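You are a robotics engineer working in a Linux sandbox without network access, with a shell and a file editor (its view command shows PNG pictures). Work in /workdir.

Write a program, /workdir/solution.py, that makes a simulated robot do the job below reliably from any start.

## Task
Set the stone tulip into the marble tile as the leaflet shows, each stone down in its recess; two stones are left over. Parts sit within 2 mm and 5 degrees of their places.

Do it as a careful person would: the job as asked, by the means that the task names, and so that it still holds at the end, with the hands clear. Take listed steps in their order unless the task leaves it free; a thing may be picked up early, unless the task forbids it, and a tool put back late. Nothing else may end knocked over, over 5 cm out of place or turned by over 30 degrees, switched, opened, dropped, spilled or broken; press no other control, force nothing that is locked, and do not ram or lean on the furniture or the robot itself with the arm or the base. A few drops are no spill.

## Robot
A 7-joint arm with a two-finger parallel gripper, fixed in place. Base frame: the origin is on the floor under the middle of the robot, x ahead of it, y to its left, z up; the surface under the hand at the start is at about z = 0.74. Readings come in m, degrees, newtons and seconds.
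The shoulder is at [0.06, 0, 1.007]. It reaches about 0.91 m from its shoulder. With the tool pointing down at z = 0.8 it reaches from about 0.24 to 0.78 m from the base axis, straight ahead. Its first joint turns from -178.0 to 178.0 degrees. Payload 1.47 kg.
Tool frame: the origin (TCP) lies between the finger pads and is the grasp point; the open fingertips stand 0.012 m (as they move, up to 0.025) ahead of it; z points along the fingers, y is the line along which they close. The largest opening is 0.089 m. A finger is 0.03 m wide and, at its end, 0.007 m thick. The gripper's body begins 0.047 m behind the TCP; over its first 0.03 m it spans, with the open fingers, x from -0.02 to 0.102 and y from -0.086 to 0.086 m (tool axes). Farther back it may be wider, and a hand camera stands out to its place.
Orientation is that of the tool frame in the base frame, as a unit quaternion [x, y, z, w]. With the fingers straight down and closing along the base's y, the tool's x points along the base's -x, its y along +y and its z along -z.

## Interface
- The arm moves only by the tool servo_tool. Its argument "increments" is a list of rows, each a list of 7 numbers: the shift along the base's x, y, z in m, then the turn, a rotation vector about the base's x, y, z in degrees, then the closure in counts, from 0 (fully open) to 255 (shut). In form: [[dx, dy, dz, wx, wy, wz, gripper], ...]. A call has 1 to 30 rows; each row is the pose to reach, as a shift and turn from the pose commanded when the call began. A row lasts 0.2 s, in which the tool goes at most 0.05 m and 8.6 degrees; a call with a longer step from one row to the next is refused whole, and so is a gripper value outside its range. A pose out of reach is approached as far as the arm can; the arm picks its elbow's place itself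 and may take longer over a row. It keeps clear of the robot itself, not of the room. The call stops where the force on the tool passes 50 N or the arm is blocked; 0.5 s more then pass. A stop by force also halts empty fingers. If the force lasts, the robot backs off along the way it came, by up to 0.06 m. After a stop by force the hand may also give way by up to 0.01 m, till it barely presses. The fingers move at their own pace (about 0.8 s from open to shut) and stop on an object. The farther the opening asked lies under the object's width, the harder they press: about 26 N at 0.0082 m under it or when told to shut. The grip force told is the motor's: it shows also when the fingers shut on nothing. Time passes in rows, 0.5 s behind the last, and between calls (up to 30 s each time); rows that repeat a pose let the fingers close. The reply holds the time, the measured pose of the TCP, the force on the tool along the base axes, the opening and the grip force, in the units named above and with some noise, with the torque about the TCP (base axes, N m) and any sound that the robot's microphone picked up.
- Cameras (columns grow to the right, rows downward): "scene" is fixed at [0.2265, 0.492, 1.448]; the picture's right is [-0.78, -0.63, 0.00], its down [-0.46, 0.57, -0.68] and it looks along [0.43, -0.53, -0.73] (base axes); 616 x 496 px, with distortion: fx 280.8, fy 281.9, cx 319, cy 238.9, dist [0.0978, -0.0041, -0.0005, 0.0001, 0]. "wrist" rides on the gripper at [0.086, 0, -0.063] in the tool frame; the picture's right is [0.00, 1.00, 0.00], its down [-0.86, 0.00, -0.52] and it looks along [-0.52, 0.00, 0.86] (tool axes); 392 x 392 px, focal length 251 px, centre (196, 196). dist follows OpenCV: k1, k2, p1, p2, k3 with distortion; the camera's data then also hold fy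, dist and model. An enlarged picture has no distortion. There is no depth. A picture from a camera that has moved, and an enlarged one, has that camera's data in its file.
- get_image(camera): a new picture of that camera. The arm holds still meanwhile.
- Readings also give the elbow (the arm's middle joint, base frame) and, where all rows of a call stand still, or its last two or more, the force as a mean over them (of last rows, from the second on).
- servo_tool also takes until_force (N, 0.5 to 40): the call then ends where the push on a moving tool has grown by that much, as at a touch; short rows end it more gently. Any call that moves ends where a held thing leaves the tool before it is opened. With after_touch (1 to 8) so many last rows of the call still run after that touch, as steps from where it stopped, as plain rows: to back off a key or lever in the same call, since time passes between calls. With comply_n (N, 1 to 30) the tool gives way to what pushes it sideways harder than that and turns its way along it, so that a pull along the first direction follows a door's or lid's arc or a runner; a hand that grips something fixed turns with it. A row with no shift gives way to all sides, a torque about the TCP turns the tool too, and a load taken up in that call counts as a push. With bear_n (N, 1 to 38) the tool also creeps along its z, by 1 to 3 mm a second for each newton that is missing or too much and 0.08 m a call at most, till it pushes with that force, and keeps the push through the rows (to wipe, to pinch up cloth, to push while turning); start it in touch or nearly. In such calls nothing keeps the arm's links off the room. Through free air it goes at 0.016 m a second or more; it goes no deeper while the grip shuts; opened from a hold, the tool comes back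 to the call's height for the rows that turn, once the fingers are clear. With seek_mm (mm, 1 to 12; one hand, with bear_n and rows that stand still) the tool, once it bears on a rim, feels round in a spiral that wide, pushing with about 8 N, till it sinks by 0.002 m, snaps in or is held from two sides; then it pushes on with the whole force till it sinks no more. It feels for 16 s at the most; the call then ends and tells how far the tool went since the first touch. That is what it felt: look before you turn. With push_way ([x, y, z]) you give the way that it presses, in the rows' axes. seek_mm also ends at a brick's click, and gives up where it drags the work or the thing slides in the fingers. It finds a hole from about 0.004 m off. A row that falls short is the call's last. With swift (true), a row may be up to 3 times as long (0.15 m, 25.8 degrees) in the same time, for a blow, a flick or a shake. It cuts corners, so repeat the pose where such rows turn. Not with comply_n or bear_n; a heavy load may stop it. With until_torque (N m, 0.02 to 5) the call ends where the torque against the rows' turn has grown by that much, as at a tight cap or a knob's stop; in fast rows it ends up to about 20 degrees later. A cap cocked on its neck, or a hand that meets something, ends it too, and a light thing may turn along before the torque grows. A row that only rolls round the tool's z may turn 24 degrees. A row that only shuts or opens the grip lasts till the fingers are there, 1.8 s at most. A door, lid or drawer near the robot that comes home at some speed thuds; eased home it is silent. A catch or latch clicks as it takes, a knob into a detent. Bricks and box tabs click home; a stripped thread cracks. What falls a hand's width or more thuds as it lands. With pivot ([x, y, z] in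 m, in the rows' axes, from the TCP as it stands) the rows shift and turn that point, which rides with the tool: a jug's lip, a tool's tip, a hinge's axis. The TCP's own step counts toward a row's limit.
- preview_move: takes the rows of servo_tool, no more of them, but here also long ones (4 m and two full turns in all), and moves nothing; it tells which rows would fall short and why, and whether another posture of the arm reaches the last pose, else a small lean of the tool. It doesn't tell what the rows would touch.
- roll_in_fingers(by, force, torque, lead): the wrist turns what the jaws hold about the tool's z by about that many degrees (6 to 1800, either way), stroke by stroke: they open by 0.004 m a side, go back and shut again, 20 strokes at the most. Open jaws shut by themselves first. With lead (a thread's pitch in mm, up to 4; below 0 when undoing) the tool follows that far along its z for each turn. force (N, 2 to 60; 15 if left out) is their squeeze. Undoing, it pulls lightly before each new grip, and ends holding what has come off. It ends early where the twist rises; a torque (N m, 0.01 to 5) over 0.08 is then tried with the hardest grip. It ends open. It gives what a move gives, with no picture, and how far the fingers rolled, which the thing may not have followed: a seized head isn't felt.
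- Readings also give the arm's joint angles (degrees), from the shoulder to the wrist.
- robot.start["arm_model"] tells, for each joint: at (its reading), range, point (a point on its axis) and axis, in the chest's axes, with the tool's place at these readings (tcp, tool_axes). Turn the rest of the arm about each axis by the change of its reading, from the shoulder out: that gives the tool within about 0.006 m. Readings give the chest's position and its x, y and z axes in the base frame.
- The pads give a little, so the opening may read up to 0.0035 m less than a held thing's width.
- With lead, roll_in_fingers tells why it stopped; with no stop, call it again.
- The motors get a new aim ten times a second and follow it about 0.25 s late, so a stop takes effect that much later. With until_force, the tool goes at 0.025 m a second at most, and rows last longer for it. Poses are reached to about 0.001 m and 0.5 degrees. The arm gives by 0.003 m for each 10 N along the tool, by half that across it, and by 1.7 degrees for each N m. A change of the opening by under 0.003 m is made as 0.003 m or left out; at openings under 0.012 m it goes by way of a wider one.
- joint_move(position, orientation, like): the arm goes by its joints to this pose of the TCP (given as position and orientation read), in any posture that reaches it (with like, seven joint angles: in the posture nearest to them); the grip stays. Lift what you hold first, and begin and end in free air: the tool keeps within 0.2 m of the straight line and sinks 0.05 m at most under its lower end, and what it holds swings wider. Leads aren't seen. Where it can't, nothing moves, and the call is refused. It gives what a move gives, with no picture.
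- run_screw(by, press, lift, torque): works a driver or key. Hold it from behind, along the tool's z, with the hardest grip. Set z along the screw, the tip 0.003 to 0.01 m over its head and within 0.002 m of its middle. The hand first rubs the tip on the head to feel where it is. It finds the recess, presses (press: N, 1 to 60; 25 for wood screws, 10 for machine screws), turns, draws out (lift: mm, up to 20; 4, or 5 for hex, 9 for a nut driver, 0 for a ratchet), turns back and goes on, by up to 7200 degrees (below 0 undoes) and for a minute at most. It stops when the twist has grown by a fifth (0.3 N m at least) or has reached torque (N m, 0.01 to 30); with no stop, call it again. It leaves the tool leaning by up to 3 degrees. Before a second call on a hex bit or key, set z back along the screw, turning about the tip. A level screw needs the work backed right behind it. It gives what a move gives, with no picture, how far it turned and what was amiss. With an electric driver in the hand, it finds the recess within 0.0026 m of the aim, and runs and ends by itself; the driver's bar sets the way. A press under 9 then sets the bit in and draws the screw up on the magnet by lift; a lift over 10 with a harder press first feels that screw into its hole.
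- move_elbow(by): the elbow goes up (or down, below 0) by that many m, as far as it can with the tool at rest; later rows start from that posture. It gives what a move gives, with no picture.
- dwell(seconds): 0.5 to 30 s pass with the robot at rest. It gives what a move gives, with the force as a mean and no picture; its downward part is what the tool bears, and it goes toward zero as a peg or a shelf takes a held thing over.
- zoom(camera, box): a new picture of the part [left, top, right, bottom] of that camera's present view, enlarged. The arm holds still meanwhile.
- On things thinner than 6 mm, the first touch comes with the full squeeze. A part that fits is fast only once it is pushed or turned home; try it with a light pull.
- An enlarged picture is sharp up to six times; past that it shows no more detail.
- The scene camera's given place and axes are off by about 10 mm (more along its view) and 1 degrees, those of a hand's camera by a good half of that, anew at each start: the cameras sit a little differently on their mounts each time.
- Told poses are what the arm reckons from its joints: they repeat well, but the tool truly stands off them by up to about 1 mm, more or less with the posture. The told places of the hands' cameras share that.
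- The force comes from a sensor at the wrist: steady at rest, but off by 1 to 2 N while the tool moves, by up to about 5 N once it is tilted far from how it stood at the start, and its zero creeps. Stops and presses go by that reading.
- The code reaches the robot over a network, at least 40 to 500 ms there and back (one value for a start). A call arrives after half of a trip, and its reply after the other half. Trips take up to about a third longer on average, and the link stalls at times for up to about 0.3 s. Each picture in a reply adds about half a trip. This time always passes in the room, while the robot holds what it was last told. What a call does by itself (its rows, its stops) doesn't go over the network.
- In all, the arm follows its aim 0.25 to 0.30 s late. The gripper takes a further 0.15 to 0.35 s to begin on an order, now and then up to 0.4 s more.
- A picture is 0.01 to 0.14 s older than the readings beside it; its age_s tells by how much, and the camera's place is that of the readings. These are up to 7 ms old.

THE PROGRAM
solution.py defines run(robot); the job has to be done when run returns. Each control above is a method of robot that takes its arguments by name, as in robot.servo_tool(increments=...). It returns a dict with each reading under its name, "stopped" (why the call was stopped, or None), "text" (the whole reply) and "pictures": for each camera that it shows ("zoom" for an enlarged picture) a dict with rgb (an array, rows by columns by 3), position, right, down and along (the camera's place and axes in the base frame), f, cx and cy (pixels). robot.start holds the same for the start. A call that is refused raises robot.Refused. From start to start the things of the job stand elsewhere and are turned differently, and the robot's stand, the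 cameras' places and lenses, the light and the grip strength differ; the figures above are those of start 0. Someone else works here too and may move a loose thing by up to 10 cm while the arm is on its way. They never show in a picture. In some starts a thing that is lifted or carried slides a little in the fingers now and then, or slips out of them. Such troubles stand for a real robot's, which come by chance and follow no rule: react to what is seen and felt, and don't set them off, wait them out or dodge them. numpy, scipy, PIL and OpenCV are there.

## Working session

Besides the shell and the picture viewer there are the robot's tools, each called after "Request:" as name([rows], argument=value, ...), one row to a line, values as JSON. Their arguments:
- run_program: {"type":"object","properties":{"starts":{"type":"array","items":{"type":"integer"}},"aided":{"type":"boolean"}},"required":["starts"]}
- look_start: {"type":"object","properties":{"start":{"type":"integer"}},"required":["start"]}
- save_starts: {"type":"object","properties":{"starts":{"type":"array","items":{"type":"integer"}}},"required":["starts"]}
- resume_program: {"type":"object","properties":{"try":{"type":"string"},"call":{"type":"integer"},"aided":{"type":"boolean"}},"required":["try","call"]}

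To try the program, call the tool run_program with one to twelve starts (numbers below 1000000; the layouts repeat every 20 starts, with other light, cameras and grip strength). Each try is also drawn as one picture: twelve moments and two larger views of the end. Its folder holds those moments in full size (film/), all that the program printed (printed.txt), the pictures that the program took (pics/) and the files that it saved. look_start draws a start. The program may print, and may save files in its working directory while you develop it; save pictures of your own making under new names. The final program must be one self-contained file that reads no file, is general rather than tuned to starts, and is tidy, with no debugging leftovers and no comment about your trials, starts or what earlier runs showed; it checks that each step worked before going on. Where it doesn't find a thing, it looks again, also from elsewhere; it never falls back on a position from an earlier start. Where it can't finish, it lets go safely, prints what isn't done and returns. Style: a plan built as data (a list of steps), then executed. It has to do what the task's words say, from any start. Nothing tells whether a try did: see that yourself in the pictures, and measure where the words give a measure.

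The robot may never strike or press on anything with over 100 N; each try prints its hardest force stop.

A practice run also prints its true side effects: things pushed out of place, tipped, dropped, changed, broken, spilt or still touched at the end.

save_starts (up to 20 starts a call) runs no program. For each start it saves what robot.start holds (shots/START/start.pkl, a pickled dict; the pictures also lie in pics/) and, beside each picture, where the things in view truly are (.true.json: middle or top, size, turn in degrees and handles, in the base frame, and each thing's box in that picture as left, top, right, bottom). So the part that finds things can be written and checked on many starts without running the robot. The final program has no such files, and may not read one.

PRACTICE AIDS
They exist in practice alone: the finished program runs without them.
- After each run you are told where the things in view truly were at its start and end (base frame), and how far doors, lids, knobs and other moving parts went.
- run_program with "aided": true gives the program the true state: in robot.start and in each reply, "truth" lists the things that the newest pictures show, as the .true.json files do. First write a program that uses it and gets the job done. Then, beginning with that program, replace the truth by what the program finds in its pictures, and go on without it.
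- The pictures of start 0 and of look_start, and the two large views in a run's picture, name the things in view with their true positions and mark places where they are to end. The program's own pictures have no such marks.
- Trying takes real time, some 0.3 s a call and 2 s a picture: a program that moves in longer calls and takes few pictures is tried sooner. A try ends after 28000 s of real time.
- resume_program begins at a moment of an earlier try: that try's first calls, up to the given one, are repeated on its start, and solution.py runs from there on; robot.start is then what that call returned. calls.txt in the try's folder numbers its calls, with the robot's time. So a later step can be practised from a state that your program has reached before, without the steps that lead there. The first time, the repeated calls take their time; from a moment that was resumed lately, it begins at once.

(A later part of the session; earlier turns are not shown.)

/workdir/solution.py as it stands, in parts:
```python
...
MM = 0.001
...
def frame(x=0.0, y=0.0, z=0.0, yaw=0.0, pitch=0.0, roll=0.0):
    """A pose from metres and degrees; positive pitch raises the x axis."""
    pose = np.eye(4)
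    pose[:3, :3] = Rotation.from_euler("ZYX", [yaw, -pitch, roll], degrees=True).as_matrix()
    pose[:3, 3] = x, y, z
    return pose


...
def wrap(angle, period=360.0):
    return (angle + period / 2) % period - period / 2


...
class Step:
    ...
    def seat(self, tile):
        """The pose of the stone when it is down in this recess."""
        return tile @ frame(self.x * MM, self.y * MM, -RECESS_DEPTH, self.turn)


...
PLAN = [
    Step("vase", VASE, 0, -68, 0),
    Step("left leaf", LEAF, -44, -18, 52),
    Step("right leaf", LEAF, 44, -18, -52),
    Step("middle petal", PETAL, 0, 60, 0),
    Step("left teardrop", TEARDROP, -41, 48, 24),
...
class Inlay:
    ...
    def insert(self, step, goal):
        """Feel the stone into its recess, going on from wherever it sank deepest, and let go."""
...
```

Request:
run_program(starts=[210,211,212,213,214,215,216,217,218,219])

```text
start 210: the program ran to its end; ended at 676 s after 342 calls; force stops 0; side effects: none; picture: runs/041_start210/film.png
truly, at the start (base frame, m): marble tile middle [0.532, 0.233, 0.749], turned -179.0 degrees; blue vase stone middle [0.467, 0.435, 0.746], turned 56.0 degrees; green leaf stone middle [0.637, 0.08, 0.746], turned 168.0 degrees; green leaf stone middle [0.615, 0.536, 0.746], turned 7.0 degrees; red petal stone middle [0.569, -0.069, 0.746], turned 65.0 degrees; orange teardrop stone middle [0.703, 0.32, 0.747], turned 98.0 degrees; orange teardrop stone middle [0.575, -0.182, 0.747], turned 150.0 degrees; teal round stone middle [0.819, 0.059, 0.746], turned -110.0 degrees; teal round stone middle [0.455, 0.501, 0.746], turned 39.0 degrees; purple square stone middle [0.719, 0.364, 0.746], turned -89.0 degrees; purple square stone middle [0.566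, 0.09, 0.746], turned -85.0 degrees
truly, at the end (base frame, m): marble tile middle [0.532, 0.233, 0.749], turned -179.0 degrees; blue vase stone middle [0.531, 0.3, 0.759], turned -179.0 degrees; green leaf stone middle [0.576, 0.252, 0.759], turned -127.0 degrees; green leaf stone middle [0.488, 0.25, 0.759], turned -50.0 degrees; red petal stone middle [0.534, 0.172, 0.759], turned -179.0 degrees; orange teardrop stone middle [0.575, 0.185, 0.76], turned -154.0 degrees; orange teardrop stone middle [0.493, 0.184, 0.76], turned 157.0 degrees; teal round stone middle [0.625, 0.188, 0.759], turned -89.0 degrees; teal round stone middle [0.442, 0.185, 0.759], turned 24.0 degrees; purple square stone middle [0.615, 0.298, 0.759], turned -44.0 degrees; purple square stone middle [0.448, 0.295, 0.759], turned -44.0 degrees; black round stone middle [0.625, -0.08, 0.746], turned -90.0 degrees; yellow petal stone middle [0.72, 0.48, 0.746], turned -75.0 degrees; leaflet middle [0.921, 0.336, 0.873], turned -76.0 degrees
Setback: the orange teardrop stone sits askew in the jaws.
All ten stones are down in their recesses.

start 211: the program ran to its end; ended at 609 s after 308 calls; force stops 0; side effects: none; picture: runs/041_start211/film.png
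truly, at the start (base frame, m): marble tile middle [0.635, 0.304, 0.749], turned -93.0 degrees; blue vase stone middle [0.39, 0.472, 0.746], turned -12.0 degrees; green leaf stone middle [0.544, 0.129, 0.746], turned -89.0 degrees; green leaf stone middle [0.606, 0.592, 0.746], turned -176.0 degrees; red petal stone middle [0.711, -0.006, 0.746], turned 92.0 degrees; orange teardrop stone middle [0.746, 0.511, 0.747], turned -70.0 degrees; orange teardrop stone middle [0.548, 0.038, 0.747], turned -129.0 degrees; teal round stone middle [0.651, 0.113, 0.746], turned 135.0 degrees; teal round stone middle [0.471, 0.557, 0.746], turned -106.0 degrees; purple square stone middle [0.656, 0.476, 0.746], turned 57.0 degrees; purple square stone middle [0.465, 0.173, 0.746], turned 174.0 degrees
truly, at the end (base frame, m): marble tile middle [0.635, 0.304, 0.749], turned -93.0 degrees; blue vase stone middle [0.567, 0.308, 0.759], turned -93.0 degrees; green leaf stone middle [0.62, 0.348, 0.759], turned -41.0 degrees; green leaf stone middle [0.615, 0.261, 0.759], turned -145.0 degrees; red petal stone middle [0.695, 0.3, 0.759], turned 87.0 degrees; orange teardrop stone middle [0.685, 0.343, 0.76], turned -68.0 degrees; orange teardrop stone middle [0.681, 0.26, 0.76], turned -117.0 degrees; teal round stone middle [0.676, 0.211, 0.759], turned 132.0 degrees; teal round stone middle [0.686, 0.393, 0.759], turned -138.0 degrees; purple square stone middle [0.576, 0.391, 0.759], turned 42.0 degrees; purple square stone middle [0.567, 0.223, 0.759], turned -138.0 degrees; leaflet middle [0.92, 0.191, 0.873], turned -97.0 degrees; black round stone middle [0.625, 0.02, 0.746], turned -90.0 degrees; yellow petal stone middle [0.72, 0.58, 0.746], turned -75.0 degrees
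All ten stones are down in their recesses.

start 212: the program ran to its end; ended at 686 s after 296 calls; force stops 0; side effects: none; picture: runs/041_start212/film.png
truly, at the start (base frame, m): marble tile middle [0.431, 0.289, 0.749], turned -160.0 degrees; blue vase stone middle [0.551, 0.527, 0.746], turned -141.0 degrees; green leaf stone middle [0.701, 0.132, 0.746], turned -98.0 degrees; green leaf stone middle [0.642, 0.606, 0.746], turned -101.0 degrees; red petal stone middle [0.709, -0.024, 0.746], turned 104.0 degrees; orange teardrop stone middle [0.68, 0.281, 0.747], turned 85.0 degrees; orange teardrop stone middle [0.474, -0.055, 0.747], turned -115.0 degrees; teal round stone middle [0.731, 0.06, 0.746], turned 50.0 degrees; teal round stone middle [0.566, 0.622, 0.746], turned 164.0 degrees; purple square stone middle [0.566, 0.465, 0.746], turned -180.0 degrees; purple square stone middle [0.65, 0.18, 0.746], turned -167.0 degrees; black round stone middle [0.625, -0.03, 0.746], turned -90.0 degrees
truly, at the end (base frame, m): marble tile middle [0.431, 0.289, 0.749], turned -160.0 degrees; blue vase stone middle [0.408, 0.353, 0.759], turned -159.0 degrees; green leaf stone middle [0.466, 0.321, 0.759], turned -108.0 degrees; green leaf stone middle [0.384, 0.29, 0.759], turned -32.0 degrees; red petal stone middle [0.452, 0.232, 0.759], turned -160.0 degrees; orange teardrop stone middle [0.487, 0.258, 0.76], turned -136.0 degrees; orange teardrop stone middle [0.41, 0.23, 0.76], turned 177.0 degrees; teal round stone middle [0.533, 0.278, 0.759], turned 66.0 degrees; teal round stone middle [0.362, 0.214, 0.759], turned 155.0 degrees; purple square stone middle [0.488, 0.378, 0.759], turned 156.0 degrees; purple square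 stone middle [0.33, 0.32, 0.759], turned -115.0 degrees; yellow petal stone middle [0.72, 0.53, 0.746], turned -75.0 degrees; leaflet middle [0.89, 0.342, 0.873], turned -93.0 degrees
All ten stones are down in their recesses.

start 213: the program ran to its end; ended at 645 s after 293 calls; force stops 0; side effects: none; picture: runs/041_start213/film.png
truly, at the start (base frame, m): marble tile middle [0.396, 0.161, 0.749], turned -149.0 degrees; blue vase stone middle [0.506, 0.4, 0.746], turned 11.0 degrees; green leaf stone middle [0.627, 0.125, 0.746], turned 64.0 degrees; green leaf stone middle [0.572, 0.36, 0.746], turned 2.0 degrees; red petal stone middle [0.865, -0.087, 0.746], turned -56.0 degrees; orange teardrop stone middle [0.721, 0.376, 0.747], turned -63.0 degrees; orange teardrop stone middle [0.402, -0.024, 0.747], turned 70.0 degrees; teal round stone middle [0.654, 0.034, 0.746], turned 77.0 degrees; teal round stone middle [0.482, 0.499, 0.746], turned -54.0 degrees; purple square stone middle [0.668, 0.307, 0.746], turned 128.0 degrees; purple square stone middle [0.643, 0.181, 0.746], turned 106.0 degrees
truly, at the end (base frame, m): marble tile middle [0.396, 0.161, 0.749], turned -149.0 degrees; blue vase stone middle [0.361, 0.22, 0.759], turned -150.0 degrees; green leaf stone middle [0.424, 0.2, 0.759], turned 83.0 degrees; green leaf stone middle [0.349, 0.154, 0.759], turned -21.0 degrees; red petal stone middle [0.427, 0.11, 0.759], turned 31.0 degrees; orange teardrop stone middle [0.386, 0.099, 0.76], turned -173.0 degrees; orange teardrop stone middle [0.456, 0.141, 0.759], turned -125.0 degrees; teal round stone middle [0.498, 0.169, 0.759], turned 99.0 degrees; teal round stone middle [0.341, 0.075, 0.759],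 turned -171.0 degrees; purple square stone middle [0.291, 0.174, 0.759], turned 76.0 degrees; purple square stone middle [0.435, 0.259, 0.759], turned 166.0 degrees
All ten stones are down in their recesses.

start 214: the program ran to its end; ended at 916 s after 409 calls; force stops 0; side effects: none; picture: runs/041_start214/film.png
truly, at the start (base frame, m): marble tile middle [0.506, 0.135, 0.749], turned -163.0 degrees; blue vase stone middle [0.482, 0.323, 0.746], turned -95.0 degrees; green leaf stone middle [0.747, -0.029, 0.746], turned 36.0 degrees; green leaf stone middle [0.649, 0.389, 0.746], turned -36.0 degrees; red petal stone middle [0.814, -0.26, 0.746], turned 140.0 degrees; orange teardrop stone middle [0.748, 0.238, 0.747], turned -81.0 degrees; orange teardrop stone middle [0.508, -0.036, 0.747], turned -62.0 degrees; teal round stone middle [0.717, -0.156, 0.746], turned 173.0 degrees; teal round stone middle [0.579, 0.399, 0.746], turned -82.0 degrees; purple square stone middle [0.686, 0.305, 0.746], turned -47.0 degrees; purple square stone middle [0.663, -0.038, 0.746], turned -1.0 degrees; black round stone middle [0.625, -0.18, 0.746], turned -90.0 degrees
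truly, at the end (base frame, m): marble tile middle [0.506, 0.135, 0.749], turned -163.0 degrees; blue vase stone middle [0.486, 0.2, 0.759], turned -163.0 degrees; green leaf stone middle [0.459, 0.139, 0.759], turned 145.0 degrees; green leaf stone middle [0.543, 0.164, 0.759], turned -112.0 degrees; red petal stone middle [0.523, 0.077, 0.759], turned -164.0 degrees; orange teardrop stone middle [0.481, 0.077, 0.76], turned 173.0 degrees; orange teardrop stone middle [0.559, 0.101, 0.76], turned -139.0 degrees; teal round stone middle [0.432, 0.064, 0.759], turned -162.0 degrees; teal round stone middle [0.607, 0.117, 0.759], turned -119.0 degrees; purple square stone middle [0.569, 0.22, 0.759], turned -28.0 degrees; purple square stone middle [0.407, 0.172, 0.759], turned 61.0 degrees; black round stone middle [0.625, -0.18, 0.746], turned -90.0 degrees; yellow petal stone middle [0.72, 0.38, 0.746], turned -75.0 degrees; leaflet middle [0.921, 0.15, 0.873], turned -89.0 degrees
Setback: the red petal stone has slid in the jaws.
Setback: the orange teardrop stone has slid in the jaws.
Setback: the purple square stone has slid in the jaws.
All ten stones are down in their recesses.

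start 215: the program ran to its end; ended at 618 s after 276 calls; force stops 0; side effects: none; picture: runs/041_start215/film.png
truly, at the start (base frame, m): marble tile middle [0.395, 0.16, 0.749], turned 110.0 degrees; blue vase stone middle [0.554, 0.362, 0.746], turned -72.0 degrees; green leaf stone middle [0.655, 0.109, 0.746], turned -139.0 degrees; green leaf stone middle [0.574, 0.444, 0.746], turned -97.0 degrees; red petal stone middle [0.71, 0.037, 0.746], turned 12.0 degrees; orange teardrop stone middle [0.658, 0.364, 0.747], turned -79.0 degrees; orange teardrop stone middle [0.498, -0.071, 0.747], turned 82.0 degrees; teal round stone middle [0.742, -0.065, 0.746], turned 34.0 degrees; teal round stone middle [0.396, 0.364, 0.746], turned 18.0 degrees; purple square stone middle [0.731, 0.257, 0.746], turned -180.0 degrees; purple square stone middle [0.679, -0.078, 0.746], turned -160.0 degrees; black round stone middle [0.625, -0.13, 0.746], turned -90.0 degrees
truly, at the end (base frame, m): marble tile middle [0.395, 0.16, 0.749], turned 110.0 degrees; blue vase stone middle [0.459, 0.184, 0.759], turned 110.0 degrees; green leaf stone middle [0.426, 0.125, 0.759], turned -18.0 degrees; green leaf stone middle [0.396, 0.208, 0.759], turned -121.0 degrees; red petal stone middle [0.338, 0.14, 0.759], turned 111.0 degrees; orange teardrop stone middle [0.335, 0.182, 0.76], turned 85.0 degrees; orange teardrop stone middle [0.363, 0.105, 0.76], turned 134.0 degrees; teal round stone middle [0.32, 0.23, 0.759], turned 87.0 degrees; teal round stone middle [0.383, 0.059, 0.759], turned -24.0 degrees; purple square stone middle [0.425, 0.261, 0.759], turned -115.0 degrees; purple square stone middle [0.484, 0.103, 0.759], turned -115.0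 degrees; black round stone middle [0.625, -0.13, 0.746], turned -90.0 degrees
All ten stones are down in their recesses.

start 216: the program ran to its end; ended at 886 s after 460 calls; force stops 0; side effects: none; picture: runs/041_start216/film.png
truly, at the start (base frame, m): marble tile middle [0.447, 0.275, 0.749], turned -5.0 degrees; blue vase stone middle [0.532, 0.482, 0.746], turned -42.0 degrees; green leaf stone middle [0.643, 0.137, 0.746], turned -22.0 degrees; green leaf stone middle [0.609, 0.474, 0.746], turned 49.0 degrees; red petal stone middle [0.738, -0.096, 0.746], turned 101.0 degrees; orange teardrop stone middle [0.734, 0.423, 0.747], turned 150.0 degrees; orange teardrop stone middle [0.678, -0.129, 0.747], turned -9.0 degrees; teal round stone middle [0.753, 0.115, 0.746], turned 51.0 degrees; teal round stone middle [0.454, 0.488, 0.746], turned -144.0 degrees; purple square stone middle [0.788, 0.345, 0.746], turned 34.0 degrees; purple square stone middle [0.678, 0.057, 0.746], turned 62.0 degrees; black round stone middle [0.625, -0.03, 0.746], turned -90.0 degrees
truly, at the end (base frame, m): marble tile middle [0.447, 0.276, 0.749], turned -5.0 degrees; blue vase stone middle [0.442, 0.208, 0.759], turned -5.0 degrees; green leaf stone middle [0.402, 0.261, 0.759], turned 47.0 degrees; green leaf stone middle [0.489, 0.254, 0.759], turned 123.0 degrees; red petal stone middle [0.453, 0.335, 0.759], turned 175.0 degrees; orange teardrop stone middle [0.411, 0.326, 0.76], turned 19.0 degrees; orange teardrop stone middle [0.492, 0.319, 0.76], turned -29.0 degrees; teal round stone middle [0.542, 0.314, 0.759], turned 85.0 degrees; teal round stone middle [0.36, 0.329, 0.759], turned -140.0 degrees; purple square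 stone middle [0.526, 0.204, 0.759], turned 40.0 degrees; purple square stone middle [0.358, 0.219, 0.759], turned 130.0 degrees; black round stone middle [0.625, -0.03, 0.746], turned -90.0 degrees; yellow petal stone middle [0.72, 0.53, 0.746], turned -75.0 degrees
Setback: the left leaf does not go into its recess.
Setback: the move was stopped in row 5: the held thing left the tool; the commanded pose is now the measured one.
Setback: the orange teardrop stone sits askew in the jaws.
All ten stones are down in their recesses.

start 217: the program ran to its end; ended at 725 s after 347 calls; force stops 0; side effects: none; picture: runs/041_start217/film.png
truly, at the start (base frame, m): marble tile middle [0.498, 0.284, 0.749], turned 177.0 degrees; blue vase stone middle [0.515, 0.471, 0.746], turned -24.0 degrees; green leaf stone middle [0.689, 0.184, 0.746], turned 110.0 degrees; green leaf stone middle [0.642, 0.562, 0.746], turned -27.0 degrees; red petal stone middle [0.744, 0.019, 0.746], turned 164.0 degrees; orange teardrop stone middle [0.758, 0.361, 0.747], turned -52.0 degrees; orange teardrop stone middle [0.395, 0.002, 0.747], turned 86.0 degrees; teal round stone middle [0.701, 0.101, 0.746], turned 156.0 degrees; teal round stone middle [0.434, 0.51, 0.746], turned -114.0 degrees; purple square stone middle [0.72, 0.433, 0.746], turned -71.0 degrees; purple square stone middle [0.495, 0.118, 0.746], turned -78.0 degrees
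truly, at the end (base frame, m): marble tile middle [0.551, 0.306, 0.749], turned 178.0 degrees; blue vase stone middle [0.554, 0.374, 0.759], turned 177.0 degrees; green leaf stone middle [0.596, 0.322, 0.759], turned 50.0 degrees; green leaf stone middle [0.508, 0.326, 0.759], turned -54.0 degrees; red petal stone middle [0.549, 0.246, 0.759], turned 177.0 degrees; orange teardrop stone middle [0.59, 0.257, 0.76], turned -158.0 degrees; orange teardrop stone middle [0.508, 0.259, 0.76], turned 153.0 degrees; teal round stone middle [0.641, 0.256, 0.759], turned 178.0 degrees; teal round stone middle [0.459, 0.263, 0.759], turned -136.0 degrees; purple square stone middle [0.638, 0.367, 0.759], turned -48.0 degrees; purple square stone middle [0.47, 0.373, 0.759], turned -47.0 degrees; black round stone middle [0.625, 0.02, 0.746], turned -90.0 degrees; leaflet middle [0.939, 0.307, 0.873], turned -87.0 degrees; yellow petal stone middle [0.72, 0.58, 0.746], turned -75.0 degrees
Setback: the tile is not where it was.
All ten stones are down in their recesses.

start 218: the program ran to its end; ended at 870 s after 457 calls; force stops 0; side effects: none; picture: runs/041_start218/film.png
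truly, at the start (base frame, m): marble tile middle [0.467, 0.231, 0.749], turned -176.0 degrees; blue vase stone middle [0.504, 0.401, 0.746], turned -143.0 degrees; green leaf stone middle [0.655, 0.151, 0.746], turned -112.0 degrees; green leaf stone middle [0.687, 0.584, 0.746], turned -26.0 degrees; red petal stone middle [0.72, -0.108, 0.746], turned 3.0 degrees; orange teardrop stone middle [0.645, 0.291, 0.747], turned 6.0 degrees; orange teardrop stone middle [0.485, -0.095, 0.747], turned 42.0 degrees; teal round stone middle [0.634, 0.091, 0.746], turned -100.0 degrees; teal round stone middle [0.423, 0.407, 0.746], turned -93.0 degrees; purple square stone middle [0.605, 0.418, 0.746], turned 152.0 degrees; purple square stone middle [0.516, -0.005, 0.746], turned -66.0 degrees; black round stone middle [0.625, -0.08, 0.746], turned -90.0 degrees; leaflet middle [0.857, 0.153, 0.873], turned -93.0 degrees
truly, at the end (base frame, m): marble tile middle [0.467, 0.231, 0.749], turned -176.0 degrees; blue vase stone middle [0.463, 0.299, 0.759], turned -176.0 degrees; green leaf stone middle [0.51, 0.252, 0.759], turned -124.0 degrees; green leaf stone middle [0.422, 0.245, 0.759], turned -48.0 degrees; red petal stone middle [0.471, 0.171, 0.759], turned 4.0 degrees; orange teardrop stone middle [0.512, 0.186, 0.76], turned -152.0 degrees; orange teardrop stone middle [0.43, 0.179, 0.76], turned 160.0 degrees; teal round stone middle [0.561, 0.191, 0.759], turned -86.0 degrees; teal round stone middle [0.38, 0.179, 0.759], turned -108.0 degrees; purple square stone middle [0.547, 0.301, 0.759], turned 139.0 degrees; purple square stone middle [0.379, 0.288, 0.759], turned -41.0 degrees; black round stone middle [0.625, -0.08, 0.746], turned -90.0 degrees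; leaflet middle [0.857, 0.153, 0.873], turned -93.0 degrees; yellow petal stone middle [0.72, 0.48, 0.746], turned -75.0 degrees
Setback: the move was stopped in row 7: the held thing left the tool; the commanded pose is now the measured one.
Setback: the move was stopped in row 6: the held thing left the tool; the commanded pose is now the measured one.
Setback: the orange teardrop stone has slid in the jaws.
Setback: the move was stopped in row 7: the held thing left the tool; the commanded pose is now the measured one.
All ten stones are down in their recesses.

start 219: the program ran to its end; ended at 963 s after 395 calls; force stops 0; side effects: none; picture: runs/041_start219/film.png
truly, at the start (base frame, m): marble tile middle [0.643, 0.225, 0.749], turned 92.0 degrees; blue vase stone middle [0.442, 0.275, 0.746], turned 129.0 degrees; green leaf stone middle [0.597, 0.009, 0.746], turned -140.0 degrees; green leaf stone middle [0.555, 0.492, 0.746], turned 126.0 degrees; red petal stone middle [0.712, -0.089, 0.746], turned -148.0 degrees; orange teardrop stone middle [0.8, 0.381, 0.747], turned -50.0 degrees; orange teardrop stone middle [0.572, -0.219, 0.747], turned -179.0 degrees; teal round stone middle [0.696, 0.06, 0.746], turned 27.0 degrees; teal round stone middle [0.502, 0.427, 0.746], turned 6.0 degrees; purple square stone middle [0.552, 0.427, 0.746], turned 174.0 degrees; purple square stone middle [0.536, 0.037, 0.746], turned 76.0 degrees; black round stone middle [0.625, -0.08, 0.746], turned -90.0 degrees
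truly, at the end (base frame, m): marble tile middle [0.643, 0.225, 0.749], turned 92.0 degrees; blue vase stone middle [0.712, 0.227, 0.759], turned 92.0 degrees; green leaf stone middle [0.663, 0.181, 0.759], turned 144.0 degrees; green leaf stone middle [0.66, 0.27, 0.759], turned 40.0 degrees; red petal stone middle [0.583, 0.222, 0.759], turned -88.0 degrees; orange teardrop stone middle [0.597, 0.182, 0.76], turned 116.0 degrees; orange teardrop stone middle [0.594, 0.264, 0.76], turned 68.0 degrees; teal round stone middle [0.601, 0.132, 0.759], turned 47.0 degrees; teal round stone middle [0.594, 0.314, 0.759], turned -20.0 degrees; purple square stone middle [0.704, 0.311, 0.759], turned 137.0 degrees; purple square stone middle [0.711, 0.143, 0.759], turned 137.0 degrees; leaflet middle [0.932, 0.082, 0.873], turned -102.0 degrees; black round stone middle [0.625, -0.08, 0.746], turned -90.0 degrees; yellow petal stone middle [0.72, 0.48, 0.746], turned -75.0 degrees
Setback: the move was stopped in row 8: the held thing left the tool; the commanded pose is now the measured one.
Setback: the orange teardrop stone has slid in the jaws.
All ten stones are down in their recesses.
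```

```bash
cd /workdir && cat > dev/ends.py <<'E'
import sys; sys.path.insert(0,'/workdir')
import numpy as np
from solution import PLAN, frame, wrap, MM
# tile x y yaw; then vase, leaf, leaf, petal, drop, drop, round, round, square, square (mm, degrees)
def check(runs):
    kinds=[s.kind for s in PLAN]
    for name,row in runs.items():
        v=np.array(row.split(),float).reshape(-1,3); tile=frame(v[0,0]*MM,v[0,1]*MM,0,v[0,2]); worst=[0,0]; used=set()
        for kind,(x,y,yaw) in zip(kinds,v[1:]):
            d,step=min(((np.hypot(*(s.seat(tile)[:2,3]/MM-[x,y])),s) for s in PLAN if s.kind is kind),key=lambda t:t[0]); used.add(step.name)
            a=0 if kind.symmetry<30 else abs(wrap(yaw-v[0,2]-step.turn,kind.symmetry))
            worst=[max(worst[0],d),max(worst[1],a)]
        print(name,len(used),'recesses; worst %.1f mm, %.0f deg'%tuple(worst))
if __name__=='__main__': check({
210:"532 233 -179 531 300 -179 576 252 -127 488 250 -50 534 172 -179 575 185 -154 493 184 157 625 188 0 442 185 0 615 298 -44 448 295 -44",
211:"635 304 -93 567 308 -93 620 348 -41 615 261 -145 695 300 87 685 343 -68 681 260 -117 676 211 0 686 393 0 576 391 42 567 223 -138",
212:"431 289 -160 408 353 -159 466 321 -108 384 290 -32 452 232 -160 487 258 -136 410 230 177 533 278 0 362 214 0 488 378 156 330 320 -115",
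213:"396 161 -149 361 220 -150 424 200 83 349 154 -21 427 110 31 386 99 -173 456 141 -125 498 169 0 341 75 0 291 174 76 435 259 166",
214:"506 135 -163 486 200 -163 459 139 145 543 164 -112 523 77 -164 481 77 173 559 101 -139 432 64 0 607 117 0 569 220 -28 407 172 61",
215:"395 160 110 459 184 110 426 125 -18 396 208 -121 338 140 111 335 182 85 363 105 134 320 230 0 383 59 0 425 261 -115 484 103 -115",
216:"447 276 -5 442 208 -5 402 261 47 489 254 123 453 335 175 411 326 19 492 319 -29 542 314 0 360 329 0 526 204 40 358 219 130",
217:"551 306 178 554 374 177 596 322 50 508 326 -54 549 246 177 590 257 -158 508 259 153 641 256 0 459 263 0 638 367 -48 470 373 -47",
218:"467 231 -176 463 299 -176 510 252 -124 422 245 -48 471 171 4 512 186 -152 430 179 160 561 191 0 380 179 0 547 301 139 379 288 -41",
219:"643 225 92 712 227 92 663 181 144 660 270 40 583 222 -88 597 182 116 594 264 68 601 132 0 594 314 0 704 311 137 711 143 137"})
E
python dev/ends.py; md5sum solution.py runs/041_start216/solution.py
```

```text
210 10 recesses; worst 1.4 mm, 1 deg
211 10 recesses; worst 1.1 mm, 1 deg
212 10 recesses; worst 1.3 mm, 1 deg
213 10 recesses; worst 1.4 mm, 1 deg
214 10 recesses; worst 1.6 mm, 1 deg
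215 10 recesses; worst 1.4 mm, 1 deg
216 10 recesses; worst 1.5 mm, 0 deg
217 10 recesses; worst 1.1 mm, 1 deg
218 10 recesses; worst 1.4 mm, 0 deg
219 10 recesses; worst 1.1 mm, 0 deg
24d1243edef16b9477a54189e4a345c3  solution.py
24d1243edef16b9477a54189e4a345c3  runs/041_start216/solution.py
```

View /workdir/runs/041_start216/film.png

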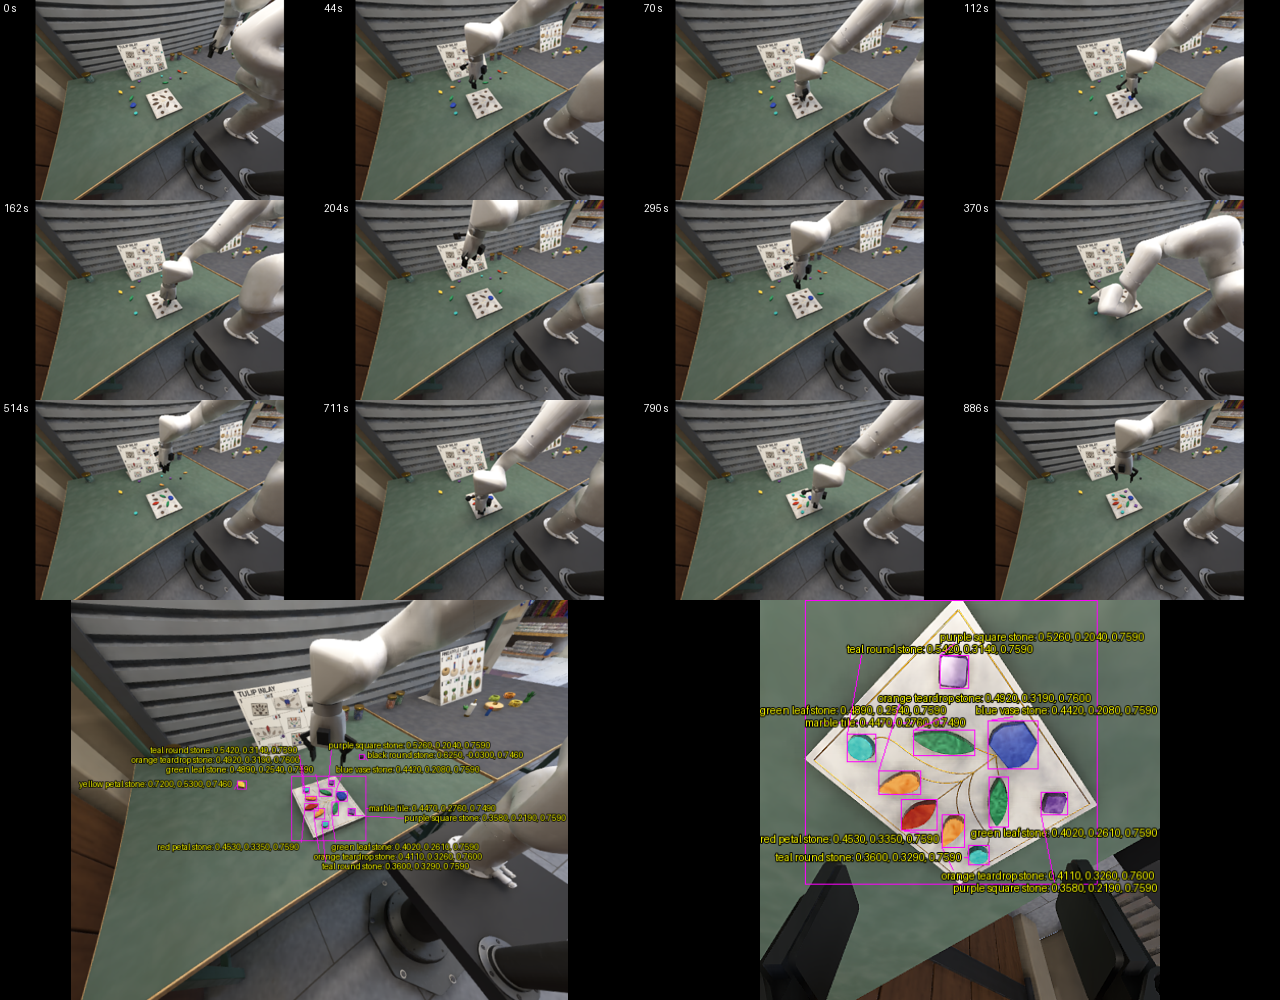

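Request:
run_program(starts=[220,221,222,223,224,225,226,227,228,229])

```text
start 220: the program ran to its end; ended at 707 s after 328 calls; force stops 0; side effects: none; picture: runs/042_start220/film.png
truly, at the start (base frame, m): marble tile middle [0.625, 0.242, 0.749], turned -87.0 degrees; blue vase stone middle [0.45, 0.326, 0.746], turned 45.0 degrees; green leaf stone middle [0.622, 0.026, 0.746], turned 75.0 degrees; green leaf stone middle [0.624, 0.572, 0.746], turned -146.0 degrees; red petal stone middle [0.734, -0.088, 0.746], turned -20.0 degrees; orange teardrop stone middle [0.731, 0.431, 0.747], turned 129.0 degrees; orange teardrop stone middle [0.413, 0.019, 0.747], turned -14.0 degrees; teal round stone middle [0.681, -0.039, 0.746], turned 118.0 degrees; teal round stone middle [0.576, 0.498, 0.746], turned -105.0 degrees; purple square stone middle [0.556, 0.444, 0.746], turned 82.0 degrees; purple square stone middle [0.574, -0.028, 0.746], turned 172.0 degrees
truly, at the end (base frame, m): marble tile middle [0.612, 0.186, 0.749], turned -88.0 degrees; blue vase stone middle [0.544, 0.183, 0.759], turned -88.0 degrees; green leaf stone middle [0.592, 0.229, 0.759], turned 144.0 degrees; green leaf stone middle [0.595, 0.141, 0.759], turned -140.0 degrees; red petal stone middle [0.671, 0.188, 0.759], turned -88.0 degrees; orange teardrop stone middle [0.658, 0.228, 0.76], turned -64.0 degrees; orange teardrop stone middle [0.661, 0.147, 0.76], turned -112.0 degrees; teal round stone middle [0.661, 0.097, 0.759], turned 138.0 degrees; teal round stone middle [0.654, 0.278, 0.759], turned -132.0 degrees; purple square stone middle [0.544, 0.267, 0.759], turned 48.0 degrees; purple square stone middle [0.551, 0.099, 0.759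], turned -133.0 degrees; black round stone middle [0.625, -0.03, 0.746], turned -90.0 degrees; leaflet middle [0.946, 0.321, 0.873], turned -98.0 degrees; yellow petal stone middle [0.72, 0.53, 0.746], turned -75.0 degrees
Setback: the tile is not where it was.
All ten stones are down in their recesses.

start 221: the program ran to its end; ended at 1237 s after 546 calls; force stops 0; side effects: none; picture: runs/042_start221/film.png
truly, at the start (base frame, m): marble tile middle [0.554, 0.282, 0.749], turned -21.0 degrees; blue vase stone middle [0.425, 0.465, 0.746], turned 110.0 degrees; green leaf stone middle [0.614, 0.093, 0.746], turned -38.0 degrees; green leaf stone middle [0.524, 0.469, 0.746], turned -147.0 degrees; red petal stone middle [0.674, -0.049, 0.746], turned 18.0 degrees; orange teardrop stone middle [0.767, 0.448, 0.747], turned 121.0 degrees; orange teardrop stone middle [0.477, -0.005, 0.747], turned -144.0 degrees; teal round stone middle [0.762, 0.113, 0.746], turned 110.0 degrees; teal round stone middle [0.413, 0.536, 0.746], turned 138.0 degrees; purple square stone middle [0.543, 0.059, 0.746], turned 100.0 degrees; black round stone middle [0.625, 0.02, 0.746], turned -90.0 degrees
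truly, at the end (base frame, m): marble tile middle [0.554, 0.282, 0.749], turned -21.0 degrees; blue vase stone middle [0.53, 0.219, 0.759], turned -21.0 degrees; green leaf stone middle [0.589, 0.249, 0.759], turned -73.0 degrees; green leaf stone middle [0.507, 0.282, 0.759], turned -150.0 degrees; red petal stone middle [0.576, 0.338, 0.759], turned 159.0 degrees; orange teardrop stone middle [0.534, 0.342, 0.76], turned 3.0 degrees; orange teardrop stone middle [0.61, 0.312, 0.76], turned -45.0 degrees; teal round stone middle [0.656, 0.292, 0.759], turned 136.0 degrees; teal round stone middle [0.486, 0.358, 0.759], turned 136.0 degrees; purple square stone middle [0.61, 0.192, 0.759], turned 114.0 degrees; purple square stone middle [0.453, 0.253, 0.759], turned 114.0 degrees; black round stone middle [0.625, 0.02, 0.746], turned -90.0 degrees; leaflet middle [0.936, 0.405, 0.873], turned -97.0 degrees; yellow petal stone middle [0.72, 0.58, 0.746], turned -75.0 degrees
Setback: the move was stopped in row 22: the held thing left the tool; the commanded pose is now the measured one.
Setback: the move was stopped in row 7: the held thing left the tool; the commanded pose is now the measured one.
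Setback: the move was stopped in row 6: the held thing left the tool; the commanded pose is now the measured one.
Setback: the move was stopped in row 17: the held thing left the tool; the commanded pose is now the measured one.
All ten stones are down in their recesses.

start 222: the program ran to its end; ended at 1305 s after 643 calls; force stops 0; side effects: none; picture: runs/042_start222/film.png
truly, at the start (base frame, m): marble tile middle [0.514, 0.27, 0.749], turned -101.0 degrees; blue vase stone middle [0.512, 0.564, 0.746], turned -104.0 degrees; green leaf stone middle [0.636, 0.078, 0.746], turned -85.0 degrees; green leaf stone middle [0.598, 0.641, 0.746], turned 60.0 degrees; red petal stone middle [0.722, -0.037, 0.746], turned 44.0 degrees; orange teardrop stone middle [0.668, 0.405, 0.747], turned -178.0 degrees; orange teardrop stone middle [0.459, 0.064, 0.747], turned -148.0 degrees; teal round stone middle [0.707, 0.069, 0.746], turned 133.0 degrees; teal round stone middle [0.348, 0.526, 0.746], turned 39.0 degrees; purple square stone middle [0.698, 0.483, 0.746], turned -68.0 degrees; purple square stone middle [0.557, 0.08, 0.746], turned 164.0 degrees; black round stone middle [0.625, 0.02, 0.746], turned -90.0 degrees
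truly, at the end (base frame, m): marble tile middle [0.514, 0.27, 0.749], turned -101.0 degrees; blue vase stone middle [0.448, 0.284, 0.759], turned -101.0 degrees; green leaf stone middle [0.506, 0.317, 0.759], turned -49.0 degrees; green leaf stone middle [0.488, 0.231, 0.759], turned 27.0 degrees; red petal stone middle [0.573, 0.258, 0.759], turned -102.0 degrees; orange teardrop stone middle [0.569, 0.301, 0.76], turned -77.0 degrees; orange teardrop stone middle [0.554, 0.221, 0.76], turned -126.0 degrees; teal round stone middle [0.542, 0.172, 0.759], turned 101.0 degrees; teal round stone middle [0.578, 0.351, 0.759], turned 11.0 degrees; purple square stone middle [0.469, 0.365, 0.759], turned -56.0 degrees; purple square stone middle [0.435, 0.2, 0.759], turned -146.0 degrees; black round stone middle [0.625, 0.02, 0.746], turned -90.0 degrees; leaflet middle [0.863, 0.19, 0.873], turned -89.0 degrees; yellow petal stone middle [0.72, 0.58, 0.746], turned -75.0 degrees
Setback: the green leaf stone has slid in the jaws.
Setback: the green leaf stone has slid in the jaws.
Setback: the move was stopped in row 8: the held thing left the tool; the commanded pose is now the measured one.
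Setback: the arm fell short of its goal.
Setback: the orange teardrop stone has slid in the jaws.
Setback: the purple square stone has slid in the jaws.
All ten stones are down in their recesses.

start 223: the program ran to its end; ended at 727 s after 329 calls; force stops 0; side effects: none; picture: runs/042_start223/film.png
truly, at the start (base frame, m): marble tile middle [0.606, 0.199, 0.749], turned 91.0 degrees; blue vase stone middle [0.421, 0.35, 0.746], turned 149.0 degrees; green leaf stone middle [0.668, 0.001, 0.746], turned 108.0 degrees; green leaf stone middle [0.547, 0.376, 0.746], turned -96.0 degrees; red petal stone middle [0.726, -0.077, 0.746], turned -6.0 degrees; orange teardrop stone middle [0.734, 0.373, 0.747], turned -75.0 degrees; orange teardrop stone middle [0.553, -0.074, 0.747], turned 45.0 degrees; teal round stone middle [0.77, 0.059, 0.746], turned 165.0 degrees; teal round stone middle [0.496, 0.542, 0.746], turned 24.0 degrees; purple square stone middle [0.526, 0.42, 0.746], turned -121.0 degrees; purple square stone middle [0.598, 0.009, 0.746], turned 103.0 degrees; black round stone middle [0.625, -0.08, 0.746], turned -90.0 degrees
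truly, at the end (base frame, m): marble tile middle [0.606, 0.199, 0.749], turned 91.0 degrees; blue vase stone middle [0.674, 0.2, 0.759], turned 91.0 degrees; green leaf stone middle [0.624, 0.155, 0.759], turned 143.0 degrees; green leaf stone middle [0.623, 0.243, 0.759], turned -141.0 degrees; red petal stone middle [0.546, 0.198, 0.759], turned 91.0 degrees; orange teardrop stone middle [0.557, 0.239, 0.76], turned 67.0 degrees; orange teardrop stone middle [0.558, 0.157, 0.76], turned 115.0 degrees; teal round stone middle [0.561, 0.107, 0.759], turned 136.0 degrees; teal round stone middle [0.558, 0.29, 0.759], turned 1.0 degrees; purple square stone middle [0.668, 0.285, 0.759], turned -134.0 degrees; purple square stone middle [0.671, 0.116, 0.759], turned 136.0 degrees; leaflet middle [0.916, 0.129, 0.873], turned -94.0 degrees; black round stone middle [0.625, -0.08, 0.746], turned -90.0 degrees; yellow petal stone middle [0.72, 0.48, 0.746], turned -75.0 degrees
Setback: the jaws closed to 0 mm, not on the orange teardrop stone.
All ten stones are down in their recesses.

start 224: the program ran to its end; ended at 544 s after 262 calls; force stops 0; side effects: none; picture: runs/042_start224/film.png
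truly, at the start (base frame, m): marble tile middle [0.687, 0.101, 0.749], turned -91.0 degrees; blue vase stone middle [0.526, 0.254, 0.746], turned -94.0 degrees; green leaf stone middle [0.58, -0.096, 0.746], turned -70.0 degrees; green leaf stone middle [0.544, 0.32, 0.746], turned 74.0 degrees; red petal stone middle [0.789, -0.103, 0.746], turned 1.0 degrees; orange teardrop stone middle [0.684, 0.339, 0.747], turned 1.0 degrees; orange teardrop stone middle [0.491, -0.22, 0.747], turned -30.0 degrees; teal round stone middle [0.643, -0.091, 0.746], turned -84.0 degrees; teal round stone middle [0.584, 0.436, 0.746], turned 52.0 degrees; purple square stone middle [0.753, 0.286, 0.746], turned -117.0 degrees; purple square stone middle [0.403, -0.031, 0.746], turned -144.0 degrees
truly, at the end (base frame, m): marble tile middle [0.687, 0.101, 0.749], turned -91.0 degrees; blue vase stone middle [0.618, 0.102, 0.759], turned -90.0 degrees; green leaf stone middle [0.668, 0.057, 0.759], turned -143.0 degrees; green leaf stone middle [0.669, 0.145, 0.759], turned 142.0 degrees; red petal stone middle [0.746, 0.1, 0.759], turned 89.0 degrees; orange teardrop stone middle [0.735, 0.142, 0.76], turned -67.0 degrees; orange teardrop stone middle [0.734, 0.06, 0.76], turned -115.0 degrees; teal round stone middle [0.731, 0.01, 0.759], turned -67.0 degrees; teal round stone middle [0.733, 0.192, 0.759], turned 22.0 degrees; purple square stone middle [0.623, 0.185, 0.759], turned -135.0 degrees; purple square stone middle [0.622, 0.017, 0.759], turned -136.0 degrees; black round stone middle [0.675, -0.18, 0.746], turned -90.0 degrees; leaflet middle [0.988, 0.202, 0.873], turned -80.0 degrees; yellow petal stone middle [0.77, 0.38, 0.746], turned -75.0 degrees
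All ten stones are down in their recesses.

start 225: the program ran to its end; ended at 665 s after 291 calls; force stops 0; side effects: none; picture: runs/042_start225/film.png
truly, at the start (base frame, m): marble tile middle [0.589, 0.26, 0.749], turned -1.0 degrees; blue vase stone middle [0.459, 0.404, 0.746], turned 17.0 degrees; green leaf stone middle [0.622, 0.097, 0.746], turned 45.0 degrees; green leaf stone middle [0.535, 0.489, 0.746], turned 46.0 degrees; red petal stone middle [0.893, 0.025, 0.746], turned -161.0 degrees; orange teardrop stone middle [0.657, 0.466, 0.747], turned 61.0 degrees; orange teardrop stone middle [0.441, 0.012, 0.747], turned 110.0 degrees; teal round stone middle [0.741, 0.044, 0.746], turned 131.0 degrees; teal round stone middle [0.366, 0.544, 0.746], turned 68.0 degrees; purple square stone middle [0.627, 0.416, 0.746], turned 77.0 degrees; purple square stone middle [0.436, 0.167, 0.746], turned 38.0 degrees; black round stone middle [0.625, 0.02, 0.746], turned -90.0 degrees
truly, at the end (base frame, m): marble tile middle [0.589, 0.26, 0.749], turned -1.0 degrees; blue vase stone middle [0.588, 0.192, 0.759], turned -1.0 degrees; green leaf stone middle [0.544, 0.243, 0.759], turned 51.0 degrees; green leaf stone middle [0.632, 0.241, 0.759], turned -53.0 degrees; red petal stone middle [0.59, 0.319, 0.759], turned 179.0 degrees; orange teardrop stone middle [0.549, 0.308, 0.76], turned 23.0 degrees; orange teardrop stone middle [0.631, 0.307, 0.76], turned -24.0 degrees; teal round stone middle [0.681, 0.305, 0.759], turned 157.0 degrees; teal round stone middle [0.499, 0.307, 0.759], turned 44.0 degrees; purple square stone middle [0.672, 0.194, 0.759], turned 44.0 degrees; purple square stone middle [0.504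, 0.197, 0.759], turned 44.0 degrees; black round stone middle [0.625, 0.02, 0.746], turned -90.0 degrees; leaflet middle [0.937, 0.319, 0.873], turned -104.0 degrees; yellow petal stone middle [0.72, 0.58, 0.746], turned -75.0 degrees
All ten stones are down in their recesses.

start 226: the program ran to its end; ended at 759 s after 348 calls; force stops 0; side effects: none; picture: runs/042_start226/film.png
truly, at the start (base frame, m): marble tile middle [0.499, 0.171, 0.749], turned -169.0 degrees; blue vase stone middle [0.562, 0.401, 0.746], turned 73.0 degrees; green leaf stone middle [0.657, 0.003, 0.746], turned -103.0 degrees; green leaf stone middle [0.731, 0.516, 0.746], turned 120.0 degrees; red petal stone middle [0.716, -0.219, 0.746], turned 55.0 degrees; orange teardrop stone middle [0.682, 0.306, 0.747], turned -13.0 degrees; orange teardrop stone middle [0.644, -0.06, 0.747], turned -54.0 degrees; teal round stone middle [0.772, -0.03, 0.746], turned -124.0 degrees; teal round stone middle [0.475, 0.455, 0.746], turned 138.0 degrees; purple square stone middle [0.538, 0.333, 0.746], turned 159.0 degrees; purple square stone middle [0.576, -0.083, 0.746], turned 53.0 degrees; black round stone middle [0.625, -0.13, 0.746], turned -90.0 degrees
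truly, at the end (base frame, m): marble tile middle [0.499, 0.171, 0.749], turned -169.0 degrees; blue vase stone middle [0.486, 0.238, 0.759], turned -169.0 degrees; green leaf stone middle [0.538, 0.197, 0.759], turned -117.0 degrees; green leaf stone middle [0.452, 0.18, 0.759], turned 139.0 degrees; red petal stone middle [0.51, 0.112, 0.759], turned 11.0 degrees; orange teardrop stone middle [0.468, 0.116, 0.76], turned 168.0 degrees; orange teardrop stone middle [0.548, 0.132, 0.76], turned -145.0 degrees; teal round stone middle [0.597, 0.143, 0.759], turned -99.0 degrees; teal round stone middle [0.418, 0.108, 0.759], turned 102.0 degrees; purple square stone middle [0.569, 0.25, 0.759], turned 146.0 degrees; purple square stone middle [0.404, 0.217, 0.759], turned 147.0 degrees; black round stone middle [0.625, -0.13, 0.746], turned -90.0 degrees; yellow petal stone middle [0.72, 0.43, 0.746], turned -75.0 degrees; leaflet middle [0.921, 0.069, 0.873], turned -87.0 degrees
Setback: the move was stopped in row 7: the held thing left the tool; the commanded pose is now the measured one.
Setback: the teal round stone slipped out of the jaws.
All ten stones are down in their recesses.

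start 227: the program ran to its end; ended at 649 s after 297 calls; force stops 0; side effects: none; picture: runs/042_start227/film.png
truly, at the start (base frame, m): marble tile middle [0.538, 0.044, 0.749], turned -1.0 degrees; blue vase stone middle [0.533, 0.235, 0.746], turned -110.0 degrees; green leaf stone middle [0.764, -0.052, 0.746], turned 117.0 degrees; green leaf stone middle [0.504, 0.353, 0.746], turned -114.0 degrees; red petal stone middle [0.84, -0.286, 0.746], turned -25.0 degrees; orange teardrop stone middle [0.711, 0.088, 0.747], turned 135.0 degrees; orange teardrop stone middle [0.561, -0.379, 0.747], turned 20.0 degrees; teal round stone middle [0.622, -0.229, 0.746], turned -8.0 degrees; teal round stone middle [0.424, 0.286, 0.746], turned 130.0 degrees; purple square stone middle [0.65, 0.268, 0.746], turned -22.0 degrees; purple square stone middle [0.685, -0.202, 0.746], turned 147.0 degrees; yellow petal stone middle [0.72, 0.28, 0.746], turned -75.0 degrees
truly, at the end (base frame, m): marble tile middle [0.538, 0.044, 0.749], turned -1.0 degrees; blue vase stone middle [0.537, -0.025, 0.759], turned -1.0 degrees; green leaf stone middle [0.493, 0.027, 0.759], turned -129.0 degrees; green leaf stone middle [0.581, 0.024, 0.759], turned -53.0 degrees; red petal stone middle [0.539, 0.104, 0.759], turned -1.0 degrees; orange teardrop stone middle [0.498, 0.093, 0.76], turned 23.0 degrees; orange teardrop stone middle [0.58, 0.091, 0.76], turned -26.0 degrees; teal round stone middle [0.63, 0.088, 0.759], turned 21.0 degrees; teal round stone middle [0.448, 0.092, 0.759], turned 112.0 degrees; purple square stone middle [0.621, -0.022, 0.759], turned -46.0 degrees; purple square stone middle [0.452, -0.019, 0.759], turned 134.0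 degrees; black round stone middle [0.625, -0.28, 0.746], turned -90.0 degrees; yellow petal stone middle [0.72, 0.28, 0.746], turned -75.0 degrees; leaflet middle [0.928, 0.005, 0.873], turned -90.0 degrees
Setback: the teal round stone is not where it was.
All ten stones are down in their recesses.

start 228: the program ran to its end; ended at 579 s after 286 calls; force stops 0; side effects: none; picture: runs/042_start228/film.png
truly, at the start (base frame, m): marble tile middle [0.622, 0.295, 0.749], turned 0.0 degrees; blue vase stone middle [0.467, 0.481, 0.746], turned 33.0 degrees; green leaf stone middle [0.651, 0.105, 0.746], turned -83.0 degrees; green leaf stone middle [0.487, 0.54, 0.746], turned -84.0 degrees; red petal stone middle [0.752, 0.03, 0.746], turned -64.0 degrees; orange teardrop stone middle [0.656, 0.518, 0.747], turned 27.0 degrees; orange teardrop stone middle [0.692, -0.034, 0.747], turned -101.0 degrees; teal round stone middle [0.771, 0.1, 0.746], turned -143.0 degrees; teal round stone middle [0.573, 0.499, 0.746], turned -93.0 degrees; purple square stone middle [0.708, 0.472, 0.746], turned 99.0 degrees; purple square stone middle [0.504, 0.157, 0.746], turned -102.0 degrees; black round stone middle [0.625, 0.02, 0.746], turned -90.0 degrees
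truly, at the end (base frame, m): marble tile middle [0.622, 0.295, 0.749], turned 0.0 degrees; blue vase stone middle [0.622, 0.226, 0.759], turned 1.0 degrees; green leaf stone middle [0.577, 0.277, 0.759], turned -128.0 degrees; green leaf stone middle [0.665, 0.277, 0.759], turned -51.0 degrees; red petal stone middle [0.621, 0.354, 0.759], turned 1.0 degrees; orange teardrop stone middle [0.581, 0.342, 0.76], turned 25.0 degrees; orange teardrop stone middle [0.662, 0.343, 0.76], turned -24.0 degrees; teal round stone middle [0.713, 0.341, 0.759], turned -112.0 degrees; teal round stone middle [0.531, 0.34, 0.759], turned -90.0 degrees; purple square stone middle [0.706, 0.231, 0.759], turned 135.0 degrees; purple square stone middle [0.538, 0.23, 0.759], turned -44.0 degrees; black round stone middle [0.625, 0.02, 0.746], turned -90.0 degrees; leaflet middle [0.949, 0.346, 0.873], turned -101.0 degrees; yellow petal stone middle [0.72, 0.58, 0.746], turned -75.0 degrees
All ten stones are down in their recesses.

start 229: the program ran to its end; ended at 768 s after 392 calls; force stops 1, the hardest at 50 N; side effects: none; picture: runs/042_start229/film.png
truly, at the start (base frame, m): marble tile middle [0.424, 0.188, 0.749], turned -136.0 degrees; blue vase stone middle [0.485, 0.393, 0.746], turned -37.0 degrees; green leaf stone middle [0.623, -0.021, 0.746], turned -158.0 degrees; green leaf stone middle [0.563, 0.517, 0.746], turned -56.0 degrees; red petal stone middle [0.704, -0.081, 0.746], turned 95.0 degrees; orange teardrop stone middle [0.747, 0.234, 0.747], turned 3.0 degrees; orange teardrop stone middle [0.457, -0.141, 0.747], turned 75.0 degrees; teal round stone middle [0.754, 0.044, 0.746], turned -110.0 degrees; teal round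 stone middle [0.649, 0.355, 0.746], turned 120.0 degrees; purple square stone middle [0.771, 0.335, 0.746], turned -114.0 degrees; purple square stone middle [0.629, 0.066, 0.746], turned -64.0 degrees; black round stone middle [0.625, -0.08, 0.746], turned -90.0 degrees
truly, at the end (base frame, m): marble tile middle [0.424, 0.188, 0.749], turned -136.0 degrees; blue vase stone middle [0.377, 0.236, 0.759], turned -136.0 degrees; green leaf stone middle [0.38, 0.17, 0.759], turned 172.0 degrees; green leaf stone middle [0.444, 0.231, 0.759], turned -84.0 degrees; red petal stone middle [0.466, 0.144, 0.759], turned 44.0 degrees; orange teardrop stone middle [0.487, 0.181, 0.76], turned -112.0 degrees; orange teardrop stone middle [0.428, 0.124, 0.76], turned -160.0 degrees; teal round stone middle [0.391, 0.092, 0.759], turned -158.0 degrees; teal round stone middle [0.521, 0.217, 0.759], turned 111.0 degrees; purple square stone middle [0.319, 0.175, 0.759], turned 179.0 degrees; purple square stone middle [0.441, 0.291, 0.759], turned -1.0 degrees
Setback: the green leaf stone is not where it was.
Setback: the purple square stone has slid in the jaws.
All ten stones are down in their recesses.
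```

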